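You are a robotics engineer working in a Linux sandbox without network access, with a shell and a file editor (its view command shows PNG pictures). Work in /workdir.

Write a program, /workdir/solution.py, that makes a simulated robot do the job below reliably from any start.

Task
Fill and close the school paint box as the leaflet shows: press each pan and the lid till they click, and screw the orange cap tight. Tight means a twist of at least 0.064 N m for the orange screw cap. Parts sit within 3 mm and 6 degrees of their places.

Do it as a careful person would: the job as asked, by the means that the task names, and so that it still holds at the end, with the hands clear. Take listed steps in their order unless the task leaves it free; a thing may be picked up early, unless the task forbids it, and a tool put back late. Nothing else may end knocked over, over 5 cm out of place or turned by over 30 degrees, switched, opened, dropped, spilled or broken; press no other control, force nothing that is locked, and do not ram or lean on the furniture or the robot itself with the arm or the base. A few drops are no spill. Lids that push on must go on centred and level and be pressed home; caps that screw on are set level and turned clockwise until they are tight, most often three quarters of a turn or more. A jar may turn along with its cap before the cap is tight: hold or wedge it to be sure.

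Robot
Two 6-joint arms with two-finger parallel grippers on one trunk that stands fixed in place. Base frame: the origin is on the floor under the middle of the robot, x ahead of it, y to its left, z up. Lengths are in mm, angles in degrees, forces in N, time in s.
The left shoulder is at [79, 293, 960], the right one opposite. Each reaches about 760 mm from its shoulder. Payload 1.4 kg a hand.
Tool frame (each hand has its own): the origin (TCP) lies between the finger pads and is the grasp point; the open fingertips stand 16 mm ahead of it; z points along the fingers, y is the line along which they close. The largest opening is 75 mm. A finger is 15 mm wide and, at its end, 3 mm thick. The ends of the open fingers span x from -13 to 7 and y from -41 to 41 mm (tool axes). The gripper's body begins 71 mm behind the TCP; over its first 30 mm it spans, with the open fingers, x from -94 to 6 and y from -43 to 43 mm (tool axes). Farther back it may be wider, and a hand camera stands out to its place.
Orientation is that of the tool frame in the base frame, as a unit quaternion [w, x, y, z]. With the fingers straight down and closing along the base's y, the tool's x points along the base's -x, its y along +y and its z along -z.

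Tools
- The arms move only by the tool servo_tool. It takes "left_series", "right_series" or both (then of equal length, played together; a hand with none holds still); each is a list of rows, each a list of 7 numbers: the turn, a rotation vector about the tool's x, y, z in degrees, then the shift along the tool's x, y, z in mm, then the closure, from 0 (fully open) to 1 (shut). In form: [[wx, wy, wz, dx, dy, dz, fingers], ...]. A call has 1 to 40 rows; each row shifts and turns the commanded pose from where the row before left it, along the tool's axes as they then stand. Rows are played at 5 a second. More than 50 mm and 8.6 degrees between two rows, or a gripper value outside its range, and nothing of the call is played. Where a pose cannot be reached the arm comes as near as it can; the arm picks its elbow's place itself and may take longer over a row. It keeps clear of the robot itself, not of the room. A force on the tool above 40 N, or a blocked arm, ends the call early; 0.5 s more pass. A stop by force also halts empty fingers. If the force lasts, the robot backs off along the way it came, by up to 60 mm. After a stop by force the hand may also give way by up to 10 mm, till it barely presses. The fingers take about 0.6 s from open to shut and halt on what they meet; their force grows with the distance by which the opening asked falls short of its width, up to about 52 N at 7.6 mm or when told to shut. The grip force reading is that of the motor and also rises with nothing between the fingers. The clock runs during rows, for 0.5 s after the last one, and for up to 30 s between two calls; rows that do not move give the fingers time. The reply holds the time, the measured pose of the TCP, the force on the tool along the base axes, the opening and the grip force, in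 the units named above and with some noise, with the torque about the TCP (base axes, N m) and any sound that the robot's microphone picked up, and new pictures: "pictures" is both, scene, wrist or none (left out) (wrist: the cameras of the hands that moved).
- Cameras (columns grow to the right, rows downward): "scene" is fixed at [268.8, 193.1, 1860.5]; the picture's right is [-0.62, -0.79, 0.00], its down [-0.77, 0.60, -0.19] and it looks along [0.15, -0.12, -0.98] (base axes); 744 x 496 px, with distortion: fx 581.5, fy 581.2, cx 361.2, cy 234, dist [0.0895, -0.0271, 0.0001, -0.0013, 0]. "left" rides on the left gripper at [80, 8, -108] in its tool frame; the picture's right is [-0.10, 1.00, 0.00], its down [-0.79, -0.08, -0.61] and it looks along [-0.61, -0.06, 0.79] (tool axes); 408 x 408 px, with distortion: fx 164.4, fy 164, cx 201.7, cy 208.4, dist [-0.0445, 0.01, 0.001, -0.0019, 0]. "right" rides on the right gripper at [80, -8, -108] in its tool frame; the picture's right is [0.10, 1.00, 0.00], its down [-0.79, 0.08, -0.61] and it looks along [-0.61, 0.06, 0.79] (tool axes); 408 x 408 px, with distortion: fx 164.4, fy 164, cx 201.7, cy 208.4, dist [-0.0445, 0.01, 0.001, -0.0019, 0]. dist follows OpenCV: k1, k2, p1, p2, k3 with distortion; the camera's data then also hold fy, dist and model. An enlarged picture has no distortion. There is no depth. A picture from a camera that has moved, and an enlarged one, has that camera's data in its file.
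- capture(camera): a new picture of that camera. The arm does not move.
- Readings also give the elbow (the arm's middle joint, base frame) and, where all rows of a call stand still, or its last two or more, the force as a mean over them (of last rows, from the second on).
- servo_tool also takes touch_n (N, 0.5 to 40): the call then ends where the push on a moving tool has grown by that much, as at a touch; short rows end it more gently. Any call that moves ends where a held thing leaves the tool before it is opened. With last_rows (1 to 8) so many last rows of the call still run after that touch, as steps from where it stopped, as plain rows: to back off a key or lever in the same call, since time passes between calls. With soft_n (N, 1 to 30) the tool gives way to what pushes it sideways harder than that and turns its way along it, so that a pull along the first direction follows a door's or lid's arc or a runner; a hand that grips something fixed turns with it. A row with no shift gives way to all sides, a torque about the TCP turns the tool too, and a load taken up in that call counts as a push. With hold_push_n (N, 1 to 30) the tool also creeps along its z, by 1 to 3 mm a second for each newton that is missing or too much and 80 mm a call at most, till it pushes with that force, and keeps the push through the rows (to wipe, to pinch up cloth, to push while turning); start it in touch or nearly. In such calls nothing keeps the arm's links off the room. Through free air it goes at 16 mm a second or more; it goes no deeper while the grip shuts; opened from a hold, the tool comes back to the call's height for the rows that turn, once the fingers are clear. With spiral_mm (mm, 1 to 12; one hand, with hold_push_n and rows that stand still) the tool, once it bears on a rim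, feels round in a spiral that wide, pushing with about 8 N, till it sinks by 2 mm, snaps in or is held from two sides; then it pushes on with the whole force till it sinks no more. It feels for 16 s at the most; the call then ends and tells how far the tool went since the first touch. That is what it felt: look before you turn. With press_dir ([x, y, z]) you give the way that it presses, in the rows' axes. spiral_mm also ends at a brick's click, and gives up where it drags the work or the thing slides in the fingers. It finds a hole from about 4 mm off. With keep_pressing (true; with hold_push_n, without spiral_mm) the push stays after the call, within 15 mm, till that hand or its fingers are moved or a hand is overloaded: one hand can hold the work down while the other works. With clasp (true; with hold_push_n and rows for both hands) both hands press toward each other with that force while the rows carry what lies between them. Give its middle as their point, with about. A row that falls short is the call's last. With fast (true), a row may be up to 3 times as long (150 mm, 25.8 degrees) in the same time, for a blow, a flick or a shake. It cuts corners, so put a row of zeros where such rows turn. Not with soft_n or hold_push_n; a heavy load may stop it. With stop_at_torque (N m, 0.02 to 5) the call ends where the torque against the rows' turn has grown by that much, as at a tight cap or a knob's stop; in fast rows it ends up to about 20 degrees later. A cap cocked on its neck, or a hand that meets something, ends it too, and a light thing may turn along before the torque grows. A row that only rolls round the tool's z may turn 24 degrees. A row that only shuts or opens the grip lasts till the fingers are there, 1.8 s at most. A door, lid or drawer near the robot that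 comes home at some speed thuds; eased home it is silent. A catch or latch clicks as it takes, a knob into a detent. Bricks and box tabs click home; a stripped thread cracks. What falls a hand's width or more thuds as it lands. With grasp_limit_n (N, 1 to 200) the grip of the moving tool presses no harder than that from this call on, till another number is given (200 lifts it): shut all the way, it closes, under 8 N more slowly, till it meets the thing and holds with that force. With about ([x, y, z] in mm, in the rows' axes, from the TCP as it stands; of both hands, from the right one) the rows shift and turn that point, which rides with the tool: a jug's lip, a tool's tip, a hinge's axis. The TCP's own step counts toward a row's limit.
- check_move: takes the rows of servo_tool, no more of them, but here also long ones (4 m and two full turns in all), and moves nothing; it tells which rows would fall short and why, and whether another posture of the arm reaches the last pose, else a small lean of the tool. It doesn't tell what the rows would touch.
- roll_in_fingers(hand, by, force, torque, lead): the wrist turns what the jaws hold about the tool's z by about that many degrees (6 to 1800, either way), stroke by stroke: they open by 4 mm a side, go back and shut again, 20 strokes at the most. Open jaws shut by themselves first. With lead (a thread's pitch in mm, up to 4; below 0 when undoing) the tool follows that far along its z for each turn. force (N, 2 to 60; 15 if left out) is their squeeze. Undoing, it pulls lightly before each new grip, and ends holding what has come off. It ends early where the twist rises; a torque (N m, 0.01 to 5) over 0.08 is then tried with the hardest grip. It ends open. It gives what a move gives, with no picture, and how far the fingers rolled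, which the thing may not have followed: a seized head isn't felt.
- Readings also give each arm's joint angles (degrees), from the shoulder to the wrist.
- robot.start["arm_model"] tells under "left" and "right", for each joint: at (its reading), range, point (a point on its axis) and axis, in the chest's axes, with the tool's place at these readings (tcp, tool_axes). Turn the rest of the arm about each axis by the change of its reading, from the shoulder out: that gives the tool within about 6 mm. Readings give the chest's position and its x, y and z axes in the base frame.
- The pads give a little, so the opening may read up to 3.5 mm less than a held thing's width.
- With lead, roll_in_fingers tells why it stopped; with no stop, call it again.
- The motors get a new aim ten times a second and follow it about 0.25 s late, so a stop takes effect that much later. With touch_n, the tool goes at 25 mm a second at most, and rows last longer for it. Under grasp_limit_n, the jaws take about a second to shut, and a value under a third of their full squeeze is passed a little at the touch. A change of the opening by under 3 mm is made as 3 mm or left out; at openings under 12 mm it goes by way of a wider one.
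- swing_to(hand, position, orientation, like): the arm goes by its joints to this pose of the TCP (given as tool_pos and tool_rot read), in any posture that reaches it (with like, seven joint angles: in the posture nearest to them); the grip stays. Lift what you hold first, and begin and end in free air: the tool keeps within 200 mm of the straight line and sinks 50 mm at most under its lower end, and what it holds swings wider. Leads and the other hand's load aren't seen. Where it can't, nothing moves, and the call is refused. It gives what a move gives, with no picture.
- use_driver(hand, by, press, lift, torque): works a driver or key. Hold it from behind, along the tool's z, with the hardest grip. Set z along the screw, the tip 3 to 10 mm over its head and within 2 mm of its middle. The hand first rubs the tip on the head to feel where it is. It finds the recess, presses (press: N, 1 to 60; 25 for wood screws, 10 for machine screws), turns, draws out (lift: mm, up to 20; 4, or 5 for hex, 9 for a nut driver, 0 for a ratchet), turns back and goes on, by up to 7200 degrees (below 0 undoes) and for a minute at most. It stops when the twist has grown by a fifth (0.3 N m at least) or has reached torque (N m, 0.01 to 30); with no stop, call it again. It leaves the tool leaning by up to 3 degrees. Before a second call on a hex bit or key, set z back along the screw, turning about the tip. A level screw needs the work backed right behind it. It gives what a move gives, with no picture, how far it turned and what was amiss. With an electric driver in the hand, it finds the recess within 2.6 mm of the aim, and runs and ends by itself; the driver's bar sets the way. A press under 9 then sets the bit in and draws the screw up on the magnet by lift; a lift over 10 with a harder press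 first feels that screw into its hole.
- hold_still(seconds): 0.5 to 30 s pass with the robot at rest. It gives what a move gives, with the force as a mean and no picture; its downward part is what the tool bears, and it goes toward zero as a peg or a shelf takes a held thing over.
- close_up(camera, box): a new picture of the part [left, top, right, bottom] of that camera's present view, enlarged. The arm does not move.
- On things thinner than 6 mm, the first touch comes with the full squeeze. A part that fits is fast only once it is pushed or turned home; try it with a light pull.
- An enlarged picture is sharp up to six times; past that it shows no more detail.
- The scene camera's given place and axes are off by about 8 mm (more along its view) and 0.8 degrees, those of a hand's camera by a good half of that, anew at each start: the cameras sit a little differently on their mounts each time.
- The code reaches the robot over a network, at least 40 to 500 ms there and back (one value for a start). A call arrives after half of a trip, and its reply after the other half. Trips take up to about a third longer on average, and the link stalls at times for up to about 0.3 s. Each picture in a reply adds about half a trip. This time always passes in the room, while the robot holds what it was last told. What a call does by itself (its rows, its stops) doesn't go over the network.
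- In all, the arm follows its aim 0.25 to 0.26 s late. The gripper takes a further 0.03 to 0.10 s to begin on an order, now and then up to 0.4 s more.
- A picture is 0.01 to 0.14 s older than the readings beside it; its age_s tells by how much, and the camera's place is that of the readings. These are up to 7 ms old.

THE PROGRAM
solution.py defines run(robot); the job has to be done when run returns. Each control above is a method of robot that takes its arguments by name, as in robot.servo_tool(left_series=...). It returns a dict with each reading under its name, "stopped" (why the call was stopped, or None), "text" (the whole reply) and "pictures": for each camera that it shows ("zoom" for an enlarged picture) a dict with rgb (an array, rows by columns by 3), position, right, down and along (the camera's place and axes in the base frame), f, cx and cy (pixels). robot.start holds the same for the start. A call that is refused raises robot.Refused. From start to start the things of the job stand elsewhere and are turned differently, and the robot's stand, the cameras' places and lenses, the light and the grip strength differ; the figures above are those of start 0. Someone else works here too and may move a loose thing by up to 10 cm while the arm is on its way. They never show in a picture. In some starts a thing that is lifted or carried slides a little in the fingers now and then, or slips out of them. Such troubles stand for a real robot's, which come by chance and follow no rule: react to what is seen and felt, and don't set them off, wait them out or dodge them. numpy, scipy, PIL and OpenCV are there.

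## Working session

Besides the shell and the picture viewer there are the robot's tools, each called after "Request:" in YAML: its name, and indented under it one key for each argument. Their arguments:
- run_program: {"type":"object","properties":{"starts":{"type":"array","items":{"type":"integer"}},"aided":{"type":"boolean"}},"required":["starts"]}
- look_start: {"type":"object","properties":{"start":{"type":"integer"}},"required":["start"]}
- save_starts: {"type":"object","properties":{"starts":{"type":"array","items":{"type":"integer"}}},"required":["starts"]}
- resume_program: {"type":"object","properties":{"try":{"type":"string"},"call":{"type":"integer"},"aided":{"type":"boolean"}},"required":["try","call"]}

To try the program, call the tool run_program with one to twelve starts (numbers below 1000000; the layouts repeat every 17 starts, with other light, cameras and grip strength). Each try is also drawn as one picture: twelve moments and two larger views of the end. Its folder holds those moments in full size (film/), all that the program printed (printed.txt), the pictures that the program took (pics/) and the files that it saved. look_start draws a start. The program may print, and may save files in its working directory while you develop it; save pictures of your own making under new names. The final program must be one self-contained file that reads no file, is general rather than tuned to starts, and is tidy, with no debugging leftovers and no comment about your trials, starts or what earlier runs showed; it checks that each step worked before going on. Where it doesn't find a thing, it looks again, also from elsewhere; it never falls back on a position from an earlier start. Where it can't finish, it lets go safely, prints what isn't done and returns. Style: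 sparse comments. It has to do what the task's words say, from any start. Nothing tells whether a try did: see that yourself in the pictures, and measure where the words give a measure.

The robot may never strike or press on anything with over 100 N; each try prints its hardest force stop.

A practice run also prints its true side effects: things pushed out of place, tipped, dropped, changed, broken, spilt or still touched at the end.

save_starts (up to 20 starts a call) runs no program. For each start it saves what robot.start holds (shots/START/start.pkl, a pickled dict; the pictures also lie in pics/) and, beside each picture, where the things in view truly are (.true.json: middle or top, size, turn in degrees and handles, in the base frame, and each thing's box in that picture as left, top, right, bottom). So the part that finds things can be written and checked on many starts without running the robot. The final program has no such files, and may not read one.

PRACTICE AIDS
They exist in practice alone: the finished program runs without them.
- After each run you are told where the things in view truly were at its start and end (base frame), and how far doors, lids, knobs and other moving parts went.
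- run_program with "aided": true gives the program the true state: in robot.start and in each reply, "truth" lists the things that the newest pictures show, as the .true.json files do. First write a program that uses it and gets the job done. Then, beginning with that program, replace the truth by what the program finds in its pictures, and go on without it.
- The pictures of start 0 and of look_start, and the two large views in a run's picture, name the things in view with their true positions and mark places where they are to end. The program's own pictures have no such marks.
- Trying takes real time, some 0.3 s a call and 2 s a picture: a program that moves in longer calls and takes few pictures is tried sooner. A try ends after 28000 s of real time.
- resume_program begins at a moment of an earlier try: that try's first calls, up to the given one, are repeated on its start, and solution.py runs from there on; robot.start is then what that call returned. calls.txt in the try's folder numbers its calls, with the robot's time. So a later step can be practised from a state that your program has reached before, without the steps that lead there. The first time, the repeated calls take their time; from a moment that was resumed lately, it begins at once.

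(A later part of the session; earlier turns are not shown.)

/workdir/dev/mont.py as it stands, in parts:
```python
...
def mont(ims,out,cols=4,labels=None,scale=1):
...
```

```bash
cd /workdir; ls; ls src dev runs; cat src/00_head.py src/10_geom.py
```

```text
dev
pics
runs
shots
solution.py
src
start0
dev:
ba.py
ba2.py
base.py
e2.py
e3.py
e4.py
e5.py
kin.py
kin0.py
mont.py
reach.py
t1.py

runs:
002_start0
003_start0
004_start5
005_start12
005_start20
005_start3
006_start15
007_start13
007_start16
007_start9

src:
00_head.py
10_geom.py
"""Fill and close the school paint box.

All work is done in the box's frame: the origin lies under the middle of the box on the
board, x points away from the robot, y to its left. Poses are 4 x 4 matrices, in mm.
"""
import itertools

import cv2
import numpy as np
from scipy import ndimage
from scipy.optimize import linear_sum_assignment
from scipy.spatial.transform import Rotation

X, Y, Z = np.eye(3)
DEG = np.pi / 180
HANDS = ("left", "right")
SIDE = {"left": 1, "right": -1}


# ---------------------------------------------------------------- geometry

def unit(v):
    v = np.asarray(v, float)
    return v / np.maximum(np.linalg.norm(v, axis=-1, keepdims=True), 1e-12)


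def pose(rot=None, pos=(0, 0, 0)):
    rot, pos = np.eye(3) if rot is None else np.asarray(rot), np.asarray(pos, float)
    out = np.zeros(np.broadcast_shapes(rot.shape[:-2], pos.shape[:-1]) + (4, 4))
    out[..., :3, :3], out[..., :3, 3], out[..., 3, 3] = rot, pos, 1
    return out


def rot(axis, angle):
    """Rotation matrices about one axis, by angles in radians."""
    k = np.cross(np.eye(3), unit(axis))
    a = np.asarray(angle, float)[..., None, None]
    return np.eye(3) + np.sin(a) * k + (1 - np.cos(a)) * (k @ k)


def exp(vec):
    return cv2.Rodrigues(np.asarray(vec, float))[0]


def log(mat):
    return Rotation.from_matrix(mat[..., :3, :3]).as_rotvec()


def inv(t):
    r = np.swapaxes(t[..., :3, :3], -1, -2)
    return pose(r, -(r @ t[..., :3, 3:])[..., 0])


def apply(t, pts):
    return np.asarray(pts, float) @ np.swapaxes(t[..., :3, :3], -1, -2) + t[..., None, :3, 3]


def moved(t, step):
    """The pose shifted by step[:3] and turned about its own origin by step[3:], in outer axes."""
    step = np.r_[step, np.zeros(6 - len(step))]
    return pose(exp(step[3:]) @ t[:3, :3], t[:3, 3] + step[:3])


def gap(a, b):
    """The step that moves pose a to pose b."""
    turn = b[..., :3, :3] @ np.swapaxes(a[..., :3, :3], -1, -2)
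    return np.concatenate([b[..., :3, 3] - a[..., :3, 3], log(turn)], -1)


def norm(v):
    return np.linalg.norm(v, axis=-1)


def sigmas(mm, degrees):
    return np.r_[np.broadcast_to(mm, 3), np.broadcast_to(degrees, 3) * DEG]


def corners(lo, hi):
    return np.array(list(itertools.product(*zip(lo, hi))), float)


# ---------------------------------------------------------------- arm kinematics

DOWN = np.diag([-1.0, 1.0, -1.0])
UPPER_ARM, FOREARM, ELBOW_BEND, WRIST = 264.0, np.hypot(245, 60), np.arctan2(60, 245), 74.0
TOOL_OFFSET = np.array([44.0, 0, 166.3])


def arm_root(hand):
    return np.array([60.0, 300.0 * SIDE[hand], 960.0])


def facing(yaw, tilt):
    """Fingers down, then leaned forward by tilt and turned by yaw (degrees)."""
    return rot(Z, np.multiply(yaw, DEG)) @ rot(Y, np.multiply(tilt, -DEG)) @ DOWN


def chain(hand, q):
    """Tool pose in the base frame, with each joint's axis and a point on it."""
    q = np.moveaxis(np.asarray(q, float), -1, 0)
    spin = rot(Z, q[0])
    out, across = spin[..., 0], spin[..., 1]

    def link(length, from_up):
        return length * (np.sin(from_up)[..., None] * out + np.cos(from_up)[..., None] * Z)

    shoulder = arm_root(hand) + 20 * out
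    elbow = shoulder + link(UPPER_ARM, q[1])
    wrist = elbow + link(FOREARM, q[1] + q[2] - ELBOW_BEND)
    centre = wrist + link(WRIST, q[1] + q[2] + q[3])
    pitched = spin @ rot(Y, q[1] + q[2] + q[3] - np.pi)
    turn = pitched @ rot(X, q[4]) @ DOWN @ rot(Z, q[5])
    axes = np.stack([Z + 0 * out, across, across, across, pitched[..., 0], turn[..., 2]], -2)
    points = np.stack([shoulder - 20 * out, shoulder, elbow, wrist, centre, centre], -2)
    return pose(turn, centre + turn @ TOOL_OFFSET), axes, points


def jacobian(hand, q):
    tool, axes, points = chain(hand, q)
    lever = np.cross(axes, tool[..., None, :3, 3] - points)
    return np.swapaxes(np.concatenate([lever, axes], -1), -1, -2)


def joints(hand, tool):
    """Joint angles for tool poses in the base frame, and how far the arm is stretched."""
    turn = tool[..., :3, :3]
    w = tool[..., :3, 3] - turn @ TOOL_OFFSET - arm_root(hand)
    spin = np.arctan2(w[..., 1], w[..., 0])
    local = rot(Z, -spin) @ turn
    pitch = np.arctan2(local[..., 0, 2], -local[..., 2, 2])
    sway = np.arcsin(np.clip(local[..., 1, 2], -1, 1))
    ahead = np.cos(pitch)[..., None] * local[..., 0, :] + np.sin(pitch)[..., None] * local[..., 2, :]
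    roll = np.arctan2(ahead[..., 1], -ahead[..., 0])
    r = np.hypot(w[..., 0], w[..., 1]) - 20 - WRIST * np.sin(pitch)
    h = w[..., 2] + WRIST * np.cos(pitch)
    stretch = np.hypot(r, h)
    bend = np.arccos(np.clip((stretch ** 2 - UPPER_ARM ** 2 - FOREARM ** 2) / (2 * UPPER_ARM * FOREARM), -1, 1))
    lift = np.arctan2(r, h) - np.arctan2(FOREARM * np.sin(bend), UPPER_ARM + FOREARM * np.cos(bend))
    elbow = bend + ELBOW_BEND
    return np.stack([spin, lift, elbow, np.pi - lift - elbow - pitch, sway, roll], -1), stretch
```

```bash
cd /workdir; cat dev/base.py; cat dev/e5.py; cat dev/mont.py; cat dev/t1.py
```

```text
import numpy as np, pickle, time
from scipy.spatial.transform import Rotation as Ro
np.set_printoptions(precision=2,suppress=True,linewidth=200)
def rot(axis,deg):
    a=np.asarray(axis,float); return Ro.from_rotvec(a/np.linalg.norm(a)*np.radians(deg)).as_matrix()
X,Y,Z=np.eye(3)
DOWN=np.diag([-1.,1,-1])
def ori(yaw=0,tilt=0): return rot(Z,yaw)@rot(Y,-tilt)@DOWN
def pose(r,h):
    q=r[h+'_tool_rot']; return np.array(r[h+'_tool_pos']), Ro.from_quat([q[1],q[2],q[3],q[0]]).as_matrix()
class Bot:
    def __init__(s,robot):
        s.robot=robot; s.r=robot.start
        s.cmd={h:pose(s.r,h) for h in ('left','right')}; s.g={'left':0,'right':0}; s.log=[]
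    def go(s,h,p=None,R=None,g=None,n=None,pad=0,quiet=False,**kw):
        p0,R0=s.cmd[h]; p=p0 if p is None else np.array(p,float); R=R0 if R is None else R
        if g is not None: s.g[h]=g
        rv=Ro.from_matrix(R0.T@R).as_rotvec()
        n=n or int(max(1,np.ceil(np.linalg.norm(p-p0)/30),np.ceil(np.degrees(np.linalg.norm(rv))/7)))
        rows=[];Rc=R0
        for i in range(n):
            rows.append([*np.degrees(rv/n),*(Rc.T@(p-p0)/n),s.g[h]]); Rc=Rc@Ro.from_rotvec(rv/n).as_matrix()
        rows+=[[0]*6+[s.g[h]]]*pad
        r=s.robot.servo_tool(**{h+'_series':[[float(v) for v in x] for x in rows]},**kw); s.r=r
        s.cmd[h]=(p,R)
        pm,Rm=pose(r,h)
        extra=[l for l in r['text'].split('\n') if not l.startswith(('time','left_','right_','chest','left joints','right joints'))]
        if not quiet: print(h[0],'n',n,'cmd',p.round(1),'err',(pm-p).round(1),np.degrees(Ro.from_matrix(Rm@R.T).as_rotvec()).round(1),'F',r[h+'_wrist_force'],r[h+'_moment'],'w',r[h+'_gripper_width'],r[h+'_gripper_force'],r['stopped'] or '','t',r['time'],extra or '')
        return r
    def zoom(s,h,cx=204,cy=204,half=204,tag=''):
        z=s.robot.close_up(camera=h,box=[int(cx-half),int(cy-half),int(cx+half),int(cy+half)])['pictures']['zoom']
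        s.log.append(dict(tag=tag,h=h,pic=z,cmd=s.cmd.get(h),r={k:v for k,v in s.r.items() if k not in('pictures','text')}))
        return z
    def zoom_at(s,h,P,half,tag=''):
        c=s.robot.capture(camera=h)['pictures'][h] if 0 else None
        p,R=pose(s.r,h); sg=1 if h=='left' else -1
        C=p+R@np.array([80,8*sg,-108]); A=R@np.array([[-.1*sg,1,0],[-.79,-.08*sg,-.61],[-.61,-.06*sg,.79]]).T
        v=A.T@(np.array(P)-C); x=v[:2]/v[2]; x=x*(1-.0445*(x@x)+.01*(x@x)**2)
        u=np.clip(x*164.4+[201.7,208.4],half,408-half)
        return s.zoom(h,u[0],u[1],half,tag)
    def save(s,name='log.pkl'): pickle.dump(s.log,open(name,'wb'))
def scene_at(b,P,half,tag=''):
    c=b.robot.start['pictures']['scene']
    A=np.array([c['right'],c['down'],c['along']])
    v=A@(np.array(P)-c['position']); x=v[:2]/v[2]; x=x*(1+c['dist'][0]*(x@x)); u=x*c['f']+[c['cx'],c['cy']]
    hw=half*c['f']/v[2]
    u=np.clip(u,[hw*1.5,hw],[744-hw*1.5,496-hw])
    z=b.robot.close_up(camera='scene',box=[int(u[0]-hw*1.5),int(u[1]-hw),int(u[0]+hw*1.5),int(u[1]+hw)])['pictures']['zoom']
    b.log.append(dict(tag=tag,pic=z,r={k:v for k,v in b.r.items() if k not in('pictures','text')}))
import sys; sys.path.insert(0,'/workdir/dev')
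def ik(h,p,R):
    w=p-166.3*R[:,2]-44*R[:,0]-np.array([60,300*(1 if h=='left' else -1),960.])
    az=np.arctan2(w[1],w[0]); c,s=np.cos(az),np.sin(az)
    Rl=np.array([[c,s,0],[-s,c,0],[0,0,1]])@R
    z=Rl[:,2]
    pitch=np.arctan2(z[0],-z[2]); side=np.arcsin(np.clip(z[1],-1,1))
    a5=np.array([np.cos(pitch),0,np.sin(pitch)])
    roll=np.arctan2(Rl[:,1]@a5,-Rl[:,0]@a5)
    r=np.hypot(w[0],w[1])-20-74*np.sin(pitch); hh=w[2]+74*np.cos(pitch)
    d=np.hypot(r,hh); L1,L2=264,np.hypot(245,60)
    if d>506: return False
    b=np.arccos((d*d-L1*L1-L2*L2)/(2*L1*L2))
    q1=np.arctan2(r,hh)-np.arctan2(L2*np.sin(b),L1+L2*np.cos(b))
    q3=b+np.arctan2(60,245); q4=np.pi-q1-q3-pitch
    return abs(q4)<np.radians(76) and abs(roll)<np.radians(110) and abs(side)<1.2
def run(robot):
    b=Bot(robot); rng=np.random.default_rng(0)
    T={t['name']:t for t in robot.start['truth']}
    O=np.array(T['paint brush']['centre'])+[75,-280,-12]
    park={'left':[250,450,930],'right':[250,-450,930]}
    for h in park: b.go(h,park[h],ori(0,0),quiet=True)
    for h,sg in (('left',1),('right',-1)):
        b.zoom(h,204,200,62,tag='tips')
        n=0
        while n<36:
            p=np.array([rng.uniform(O[0]-170,O[0]+50),O[1]+sg*rng.uniform(-70,200),rng.uniform(825,900)])
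            if n==0: p[2]=900
            R=ori(rng.uniform(-100,100),rng.uniform(-25,42))
            p0,R0=b.cmd[h]; rv=Ro.from_matrix(R0.T@R).as_rotvec()
            if not all(ik(h,p0+(p-p0)*t,R0@Ro.from_rotvec(rv*t).as_matrix()) for t in np.linspace(0,1,12)): continue
            C=p+R@[80,8*sg,-108]; v=O-C
            if v@(R@[-.61,0,.79])<.75*np.linalg.norm(v) or (R.T@v)[0]/(R.T@v)[2]<-1.0: continue
            n+=1
            b.go(h,p,R,pad=1,quiet=True)
            b.zoom_at(h,O,np.clip(150*164/np.linalg.norm(v),60,140),tag='box')
            if n%6==0:
                for k in range(5):
                    p2=b.cmd[h][0]+rng.uniform(-4,4,3)
                    if not ik(h,p2,R): continue
                    b.go(h,p2,R,pad=1,quiet=True)
                    b.zoom_at(h,O,np.clip(150*164/np.linalg.norm(v),60,140),tag='near')
        b.go(h,[b.cmd[h][0][0]*.5+150,sg*300,880],ori(0,10),quiet=True)
        b.go(h,park[h],ori(0,0))
    b.log.append(dict(tag='O',O=O))
    b.save()
import sys,pickle,numpy as np,cv2
from PIL import Image
def mont(ims,out,cols=4,labels=None,scale=1):
    ims=[np.ascontiguousarray(i) for i in ims]
    if scale!=1: ims=[cv2.resize(i,None,fx=scale,fy=scale,interpolation=cv2.INTER_CUBIC if scale>1 else cv2.INTER_AREA) for i in ims]
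    h=max(i.shape[0] for i in ims); w=max(i.shape[1] for i in ims)
    rows=(len(ims)+cols-1)//cols
    M=np.zeros((rows*h,cols*w,3),np.uint8)
    for k,i in enumerate(ims):
        i=i.copy()
        if labels: cv2.putText(i,str(labels[k]),(3,14),0,.5,(255,255,0),1,cv2.LINE_AA)
        M[k//cols*h:k//cols*h+i.shape[0],k%cols*w:k%cols*w+i.shape[1]]=i
    Image.fromarray(M).save(out)
def gam(i,g=.7): return (255*(i/255.)**g).astype(np.uint8)
import pickle,glob,sys
sys.path.insert(0,'/workdir/dev')
from mont import *
exec(''.join(open(f).read() for f in sorted(glob.glob('/workdir/src/[01]*.py'))))
np.set_printoptions(precision=2,suppress=True,linewidth=200)
L=pickle.load(open('runs/007_start16/log.pkl','rb'))
def tool(r,h):
    q=r[h+'_tool_rot']; return pose(Rotation.from_quat([*q[1:],q[0]]).as_matrix(),r[h+'_tool_pos'])
for h in HANDS:
    M=[];E=[];D=[]
    for l in L:
        if l.get('h')!=h: continue
        t=tool(l['r'],h); p=l['pic']; c=pose(np.array([p['right'],p['down'],p['along']]).T,p['position'])
        M.append(inv(t)@c); q,_=joints(h,t); E.append(abs(gap(chain(h,q)[0],t)).max())
        qr=np.array(l['r'][h+'_joint angles'])[[0,1,3,4,5,6]]
        s=SIDE[h]; qr=qr*[-s,1,1,1,s,-s]-[0,0,0,0,90*s,0]
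        D.append(q/DEG-qr)
    with np.printoptions(precision=4): print(np.mean(M,0),np.std(M,0).max(),max(E)); print(np.mean(D,0),np.std(D,0))
q=np.array([.3,.5,1.2,.4,.3,.7]); J=jacobian('left',q)
print(abs(np.array([gap(chain('left',q)[0],chain('left',q+1e-6*e)[0])/1e-6 for e in np.eye(6)]).T-J).max())
```

View /workdir/start0/pics/000_scene.png

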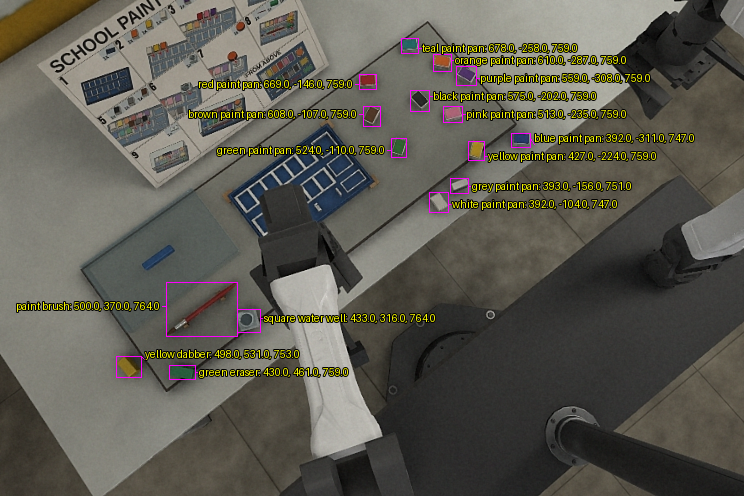

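```bash
cd /workdir; cat dev/ba2.py; cat > dev/v1.py <<'E'
import pickle,sys
sys.path.insert(0,'/workdir/dev')
from mont import *
L=pickle.load(open('runs/007_start16/log.pkl','rb'))
P=[l for l in L if l.get('tag') in('box','tips')]
mont([l['pic']['rgb'] for l in P[:12]],'pics/a.png',4)
E
python dev/v1.py
```

```text
from ba import *
from scipy.sparse import lil_matrix
L=pickle.load(open('runs/004_start5/log.pkl','rb'))
O=np.array([425.5,90,752]); views=[]
old={v[0]:v for v in pickle.load(open('/tmp/views.pkl','rb'))}
good=[11,16,21,26,31,36,41,46,51,56]
for g in good:
    pic=L[g]['pic']; A0,C0=axes(pic),pic['position']-O; _,_,A,C,_,_=old[g]
    dA=A0.T@A; dC=C-C0
    for i in range(g,g+4):
        pic=L[i]['pic']; A,C,n,m=refine(pic,axes(pic)@dA,pic['position']-O+dC,par,(5,4,3))
        if m>150: views.append([pic,A,C])
A2,C2=pickle.load(open('/tmp/cam3.pkl','rb'))
pic=pickle.load(open('runs/005_start3/log.pkl','rb'))[0]['pic']
A,C,n,m=refine(pic,A2,C2-[575.8,-10.2,752],par,(5,3,3)); print(n,m,C-C2); views.append([pic,A,C])
free=[k for k in par if k not in('xb','y0','h')]
p=dict(par)
for it in range(5):
    M=[match(v[0],v[1],v[2],p,4 if it<3 else 3) for v in views]
    nv=len(views); nf=len(free)
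    def res(x):
        q=dict(p); 
        for k,d in zip(free,x): q[k]+=d
        W=walls(q); out=[]
        for j,(v,m) in enumerate(zip(views,M)):
            y=x[nf+1+6*j:nf+7+6*j]
            out.append(((proj(v[0],Ro.from_rotvec(y[:3]/200).as_matrix()@v[1],v[2]+y[3:],pts(W,idx[m[0]],U[m[0]]))[0]-m[1])*m[2]).sum(1)+x[nf])
        return np.concatenate(out+[x[:nf]*.3])
    N=sum(len(m[0]) for m in M); S=lil_matrix((N+nf,nf+1+6*nv)); S[:,:nf+1]=1; a=0
    for j,m in enumerate(M): S[a:a+len(m[0]),nf+1+6*j:nf+7+6*j]=1; a+=len(m[0])
    o=least_squares(res,np.zeros(nf+1+6*nv),jac_sparsity=S,loss='cauchy',f_scale=.5,max_nfev=25,x_scale='jac'); x=o.x
    for k,d in zip(free,x): p[k]+=d
    for j,v in enumerate(views):
        y=x[nf+1+6*j:nf+7+6*j]; v[1]=Ro.from_rotvec(y[:3]/200).as_matrix()@v[1]; v[2]=v[2]+y[3:]
    print(it,'bias',x[nf],np.median(abs(o.fun)),(abs(o.fun)<1).mean(),{k:round(float(v),2) for k,v in p.items()})
pickle.dump((p,views),open('/tmp/ba.pkl','wb'))
mont([draw(*views[i],p) for i in (1,9,22,29)],'/tmp/a.png',2)
```

View /workdir/pics/a.png

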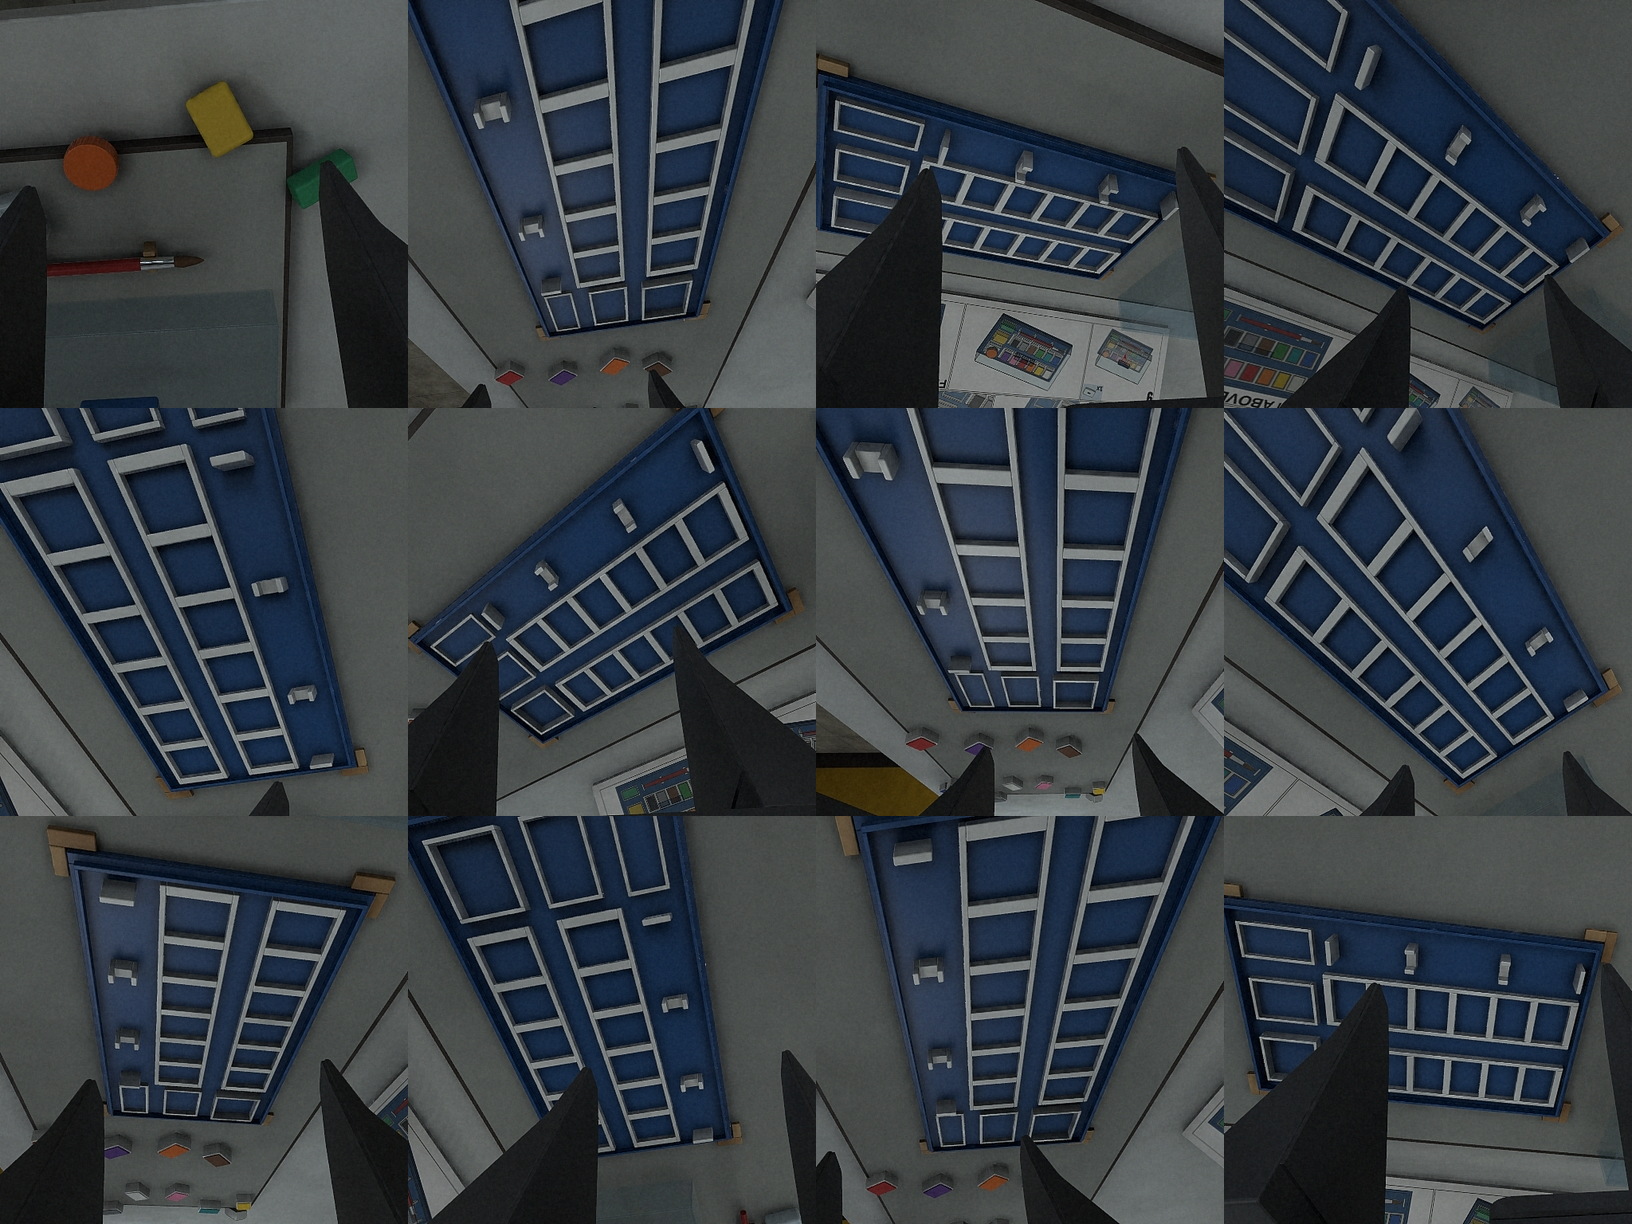

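```bash
cd /workdir; cat dev/ba.py | head -60; python - <<'E'
import pickle
p,v=pickle.load(open('/tmp/ba.pkl','rb')); print({k:round(float(x),2) for k,x in p.items()})
L=pickle.load(open('runs/007_start16/log.pkl','rb'))
print({k:(v if k!='rgb' else v.shape) for k,v in L[1]['pic'].items()}); print(L[1]['r'])
L=pickle.load(open('runs/004_start5/log.pkl','rb'))
print([(i,l['tag'],round(l['pic']['f'])) for i,l in enumerate(L)][:30])
E
```

```text
import sys,pickle; sys.path.insert(0,'dev')
from mont import *
from scipy.spatial.transform import Rotation as Ro
from scipy.optimize import least_squares
np.set_printoptions(precision=2,suppress=True,linewidth=200)
par=dict(xb=42,xf=-14,y0=96,sw=22.8,sl=32.8,wt=3,h=10,floor=4,
 xw=40,yw=-88,ww=35,hw=12,xd=-9,dw=37.4,dl=27.4,hd=10,xe=-51,ew=41.4,el=19.4,he=10,ft=2.4,
 xs=-51,ys0=108.5,ys1=-51.5,st=3,sx=16,hs=18,yc0=58.5,yc1=-1.5,ct=6,cx=16,cg=10,hc=17,hc0=10)
def walls(p):
    W=[];f=p['floor']
    for x in (p['xb'],p['xf']):
        ya=p['y0']+14+(28-p['sw'])/2; yb=p['y0']-154-(28-p['sw'])/2
        for s in (-1,1):
            a=x+s*p['sl']/2; b=a+s*p['wt']; W.append([min(a,b),yb,f,max(a,b),ya,p['h']])
        for k in range(7):
            y=p['y0']+14-28*k; t=(28-p['sw'])/2
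            W.append([x-p['sl']/2,y-t,f,x+p['sl']/2,y+t,p['h']])
    for x,l,w,h in ((p['xw'],p['ww'],p['ww'],p['hw']),(p['xd'],p['dl'],p['dw'],p['hd']),(p['xe'],p['el'],p['ew'],p['he'])):
        y=p['yw'];t=p['ft']
        W+=[[x-l/2-t,y-w/2-t,f,x-l/2,y+w/2+t,h],[x+l/2,y-w/2-t,f,x+l/2+t,y+w/2+t,h],[x-l/2,y-w/2-t,f,x+l/2,y-w/2,h],[x-l/2,y+w/2,f,x+l/2,y+w/2+t,h]]
    for y in (p['ys0'],p['ys1']): W.append([p['xs']-p['sx']/2,y-p['st']/2,f,p['xs']+p['sx']/2,y+p['st']/2,p['hs']])
    for y in (p['yc0'],p['yc1']):
        x=p['xs'];t=p['ct']/2
        W+=[[x-p['cx']/2,y-t,f,x-p['cg']/2,y+t,p['hc']],[x+p['cg']/2,y-t,f,x+p['cx']/2,y+t,p['hc']],[x-p['cg']/2,y-t,f,x+p['cg']/2,y+t,p['hc0']]]
    return np.array(W,float)
def samples(W,step=4):
    idx=[];U=[];T=[];N1=[];N2=[];E=np.eye(3)
    for i,w in enumerate(W):
        for a in range(3):
            L=w[3+a]-w[a]; n=int(L/step)
            b,c=(a+1)%3,(a+2)%3
            for sb in (0,1):
                for sc in (0,1):
                    for k in range(n):
                        u=np.zeros(3);u[a]=(k+.5)/n;u[b]=sb;u[c]=sc
                        idx.append(i);U.append(u);T.append(E[a]);N1.append(E[b]*(2*sb-1));N2.append(E[c]*(2*sc-1))
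    return [np.array(v) for v in (idx,U,T,N1,N2)]
def pts(W,idx,U): return W[idx,:3]+U*(W[idx,3:]-W[idx,:3])
def hits(C,P,W,tmax):
    d=P-C; inv=1/np.where(abs(d)<1e-9,1e-9,d)
    a=(W[None,:,:3]-C)*inv[:,None]; b=(W[None,:,3:]-C)*inv[:,None]
    t0=np.minimum(a,b).max(2); t1=np.maximum(a,b).min(2)
    return ((t0<t1)&(t0<tmax)).any(1)
RIM=np.array([[-73,-118,0,-71,118,12],[71,-118,0,73,118,12],[-73,-118,0,73,-116,12],[-73,116,0,73,118,12.]])
W0=walls(par); idx,U,T,N1,N2=samples(W0)
def proj(pic,A,C,P):
    v=(P-C)@A.T; return v[:,:2]/v[:,2:]*pic['f']+[pic['cx'],pic['cy']],v[:,2]
def chan(pic):
    if 'ch' not in pic:
        im=cv2.GaussianBlur(pic['rgb'].astype('f4'),(0,0),1.0)
        pic['ch']=im[...,0]; pic['dark']=cv2.dilate(((im.max(2)<55)&(im[...,2]-im[...,0]<14)).astype('u1'),np.ones((7,7)))
    return pic['ch']
def match(pic,A,C,p,L):
    W=walls(p); P=pts(W,idx,U); v=C-P; v/=np.linalg.norm(v,axis=1)[:,None]
    a=(N1*v).sum(1);b=(N2*v).sum(1)
    k=np.where(a*b<0)[0]
    out=np.cross(T[k],v[k]); out/=np.linalg.norm(out,axis=1)[:,None]; out*=np.sign((out*(N1+N2)[k]).sum(1))[:,None]
    ok=~hits(C,P[k]+out*1.2,W,9)&~hits(C,P[k]+out*.2,W,9)&~hits(C,P[k]+out*1,RIM,1)&~hits(C,P[k]-out*1,RIM,1)
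    k=k[ok];out=out[ok]
    u,z=proj(pic,A,C,P[k]); t=proj(pic,A,C,P[k]+T[k]*.5)[0]-u; tl=np.linalg.norm(t,axis=1); t/=tl[:,None]
{'xb': 42.0, 'xf': -13.75, 'y0': 96.0, 'sw': 22.98, 'sl': 32.95, 'wt': 2.94, 'h': 10.0, 'floor': 5.32, 'xw': 38.96, 'yw': -88.14, 'ww': 35.32, 'hw': 13.25, 'xd': -8.73, 'dw': 38.09, 'dl': 27.88, 'hd': 10.12, 'xe': -50.8, 'ew': 42.14, 'el': 20.05, 'he': 9.32, 'ft': 2.01, 'xs': -52.75, 'ys0': 107.56, 'ys1': -51.52, 'st': 3.02, 'sx': 15.71, 'hs': 20.05, 'yc0': 58.06, 'yc1': -1.89, 'ct': 6.06, 'cx': 15.86, 'cg': 10.34, 'hc': 19.38, 'hc0': 13.26}
{'position': array([467.9, 215.1, 957.7]), 'right': array([ 0.9794, -0.1953,  0.0525]), 'down': array([-0.1246, -0.3775,  0.9176]), 'along': array([-0.1593, -0.9052, -0.3941]), 'f': 305.0, 'cx': 169.1, 'cy': 410.4, 'age_s': 0.017, 'rgb': (408, 408, 3)}
{'stopped': None, 'time': 7.8, 'left_tool_pos': [446.5, 93.9, 902.7], 'left_tool_rot': [0.17, 0.722, 0.645, -0.186], 'left_wrist_force': [1.8, -0.2, -0.4], 'left_moment': [0.01, 0.03, 0.01], 'left_gripper_width': 75.2, 'left_gripper_force': 0.1, 'left_joint angles': [22.7, 32.7, 0.0, 80.2, 58.0, 62.1, -71.5], 'left_elbow': [209.9, 237.2, 1181.9], 'right_tool_pos': [249.4, -450.7, 929.5], 'right_tool_rot': [0.0, 0.0, 1.0, -0.001], 'right_wrist_force': [0.8, -1.3, 0.1], 'right_moment': [0.02, 0.03, 0.02], 'right_gripper_width': 75.2, 'right_gripper_force': 0.1, 'right_joint angles': [-32.8, 2.4, 0.0, 113.7, 63.9, 90.1, -32.8], 'right_elbow': [86.1, -317.1, 1224.0], "left joints allow a turn about the tool's z of": [40.0, -200.0], 'chest position': [0.1, -0.1, 959.9], 'chest axes': [[1.0, 0.0, 0.0], [0.0, 1.0, 0.0], [0.0, 0.0, 1.0]], 'truth': [{'name': 'paint brush', 'centre': [400.0, 370.0, 764.0], 'size': [152.0, 9.0, 9.0], 'yaw': -90.0, 'tilt': 10, 'foot_top_z':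 [759.0, 770.0]}, {'name': 'yellow dabber', 'centre': [304.0, 462.0, 756.0], 'size': [36.0, 26.0, 18.0], 'yaw': 26.0, 'tilt': 20, 'foot_top_z': [740.0, 772.0]}, {'name': 'green eraser', 'centre': [350.0, 523.0, 754.0], 'size': [40.0, 18.0, 15.0], 'yaw': 110.0, 'tilt': 18, 'foot_top_z': [740.0, 768.0]}, {'name': 'square water well', 'centre': [361.0, 328.0, 764.0], 'size': [34.0, 34.0, 25.0], 'yaw': 13.0, 'tilt': 0, 'foot_top_z': [752.0, 777.0]}, {'name': 'white paint pan', 'centre': [423.0, -240.0, 759.0], 'size': [22.0, 32.0, 15.0], 'yaw': -155.0, 'tilt': 0, 'foot_top_z': [752.0, 767.0]}, {'name': 'yellow paint pan', 'centre': [578.0, -270.0, 759.0], 'size': [22.0, 32.0, 15.0], 'yaw': 11.0, 'tilt': 0, 'foot_top_z': [752.0, 767.0]}, {'name': 'orange paint pan', 'centre': [465.0, -89.0, 759.0], 'size': [22.0, 32.0, 15.0], 'yaw': -38.0, 'tilt': 0, 'foot_top_z': [752.0, 767.0]}, {'name': 'red paint pan', 'centre': [338.0, -86.0, 759.0], 'size': [22.0, 32.0, 15.0], 'yaw': -59.0, 'tilt': 0, 'foot_top_z': [752.0, 767.0]}, {'name': 'pink paint pan', 'centre': [477.0, -237.0, 759.0], 'size': [22.0, 32.0, 15.0], 'yaw': -26.0, 'tilt': 0, 'foot_top_z': [752.0, 767.0]}, {'name': 'purple paint pan', 'centre': [401.0, -100.0, 759.0], 'size': [22.0, 32.0, 15.0], 'yaw': 129.0, 'tilt': 0, 'foot_top_z': [752.0, 767.0]}, {'name': 'blue paint pan', 'centre': [294.0, -299.0, 747.0], 'size': [22.0, 32.0, 15.0], 'yaw': 43.0, 'tilt': 0, 'foot_top_z': [740.0, 755.0]}, {'name': 'teal paint pan', 'centre': [530.0, -298.0, 759.0], 'size': [22.0, 32.0, 15.0], 'yaw': 86.0, 'tilt': 0, 'foot_top_z': [752.0, 767.0]}, {'name': 'green paint pan', 'centre': [577.0, -331.0, 757.0], 'size': [22.0, 32.0, 15.0], 'yaw': 158.0, 'tilt': 38, 'foot_top_z': [739.0, 775.0]}, {'name': 'brown paint pan', 'centre': [515.0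, -108.0, 759.0], 'size': [22.0, 32.0, 15.0], 'yaw': -145.0, 'tilt': 0, 'foot_top_z': [752.0, 767.0]}, {'name': 'grey paint pan', 'centre': [381.0, -318.0, 759.0], 'size': [22.0, 32.0, 15.0], 'yaw': -69.0, 'tilt': 0, 'foot_top_z': [752.0, 767.0]}, {'name': 'black paint pan', 'centre': [323.0, -246.0, 759.0], 'size': [22.0, 32.0, 15.0], 'yaw': -31.0, 'tilt': 0, 'foot_top_z': [752.0, 767.0]}]}
[(0, 'full0', 156), (1, 'box0', 290), (2, 'part0', 540), (3, 'part0', 542), (4, 'part0', 534), (5, 'full1', 156), (6, 'box1', 290), (7, 'part1', 539), (8, 'part1', 542), (9, 'part1', 532), (10, 'full2', 156), (11, 'box2', 291), (12, 'part2', 541), (13, 'part2', 545), (14, 'part2', 535), (15, 'full3', 156), (16, 'box3', 291), (17, 'part3', 548), (18, 'part3', 546), (19, 'part3', 524), (20, 'full4', 156), (21, 'box4', 291), (22, 'part4', 550), (23, 'part4', 546), (24, 'part4', 522), (25, 'full5', 156), (26, 'box5', 292), (27, 'part5', 531), (28, 'part5', 547), (29, 'part5', 544)]
```

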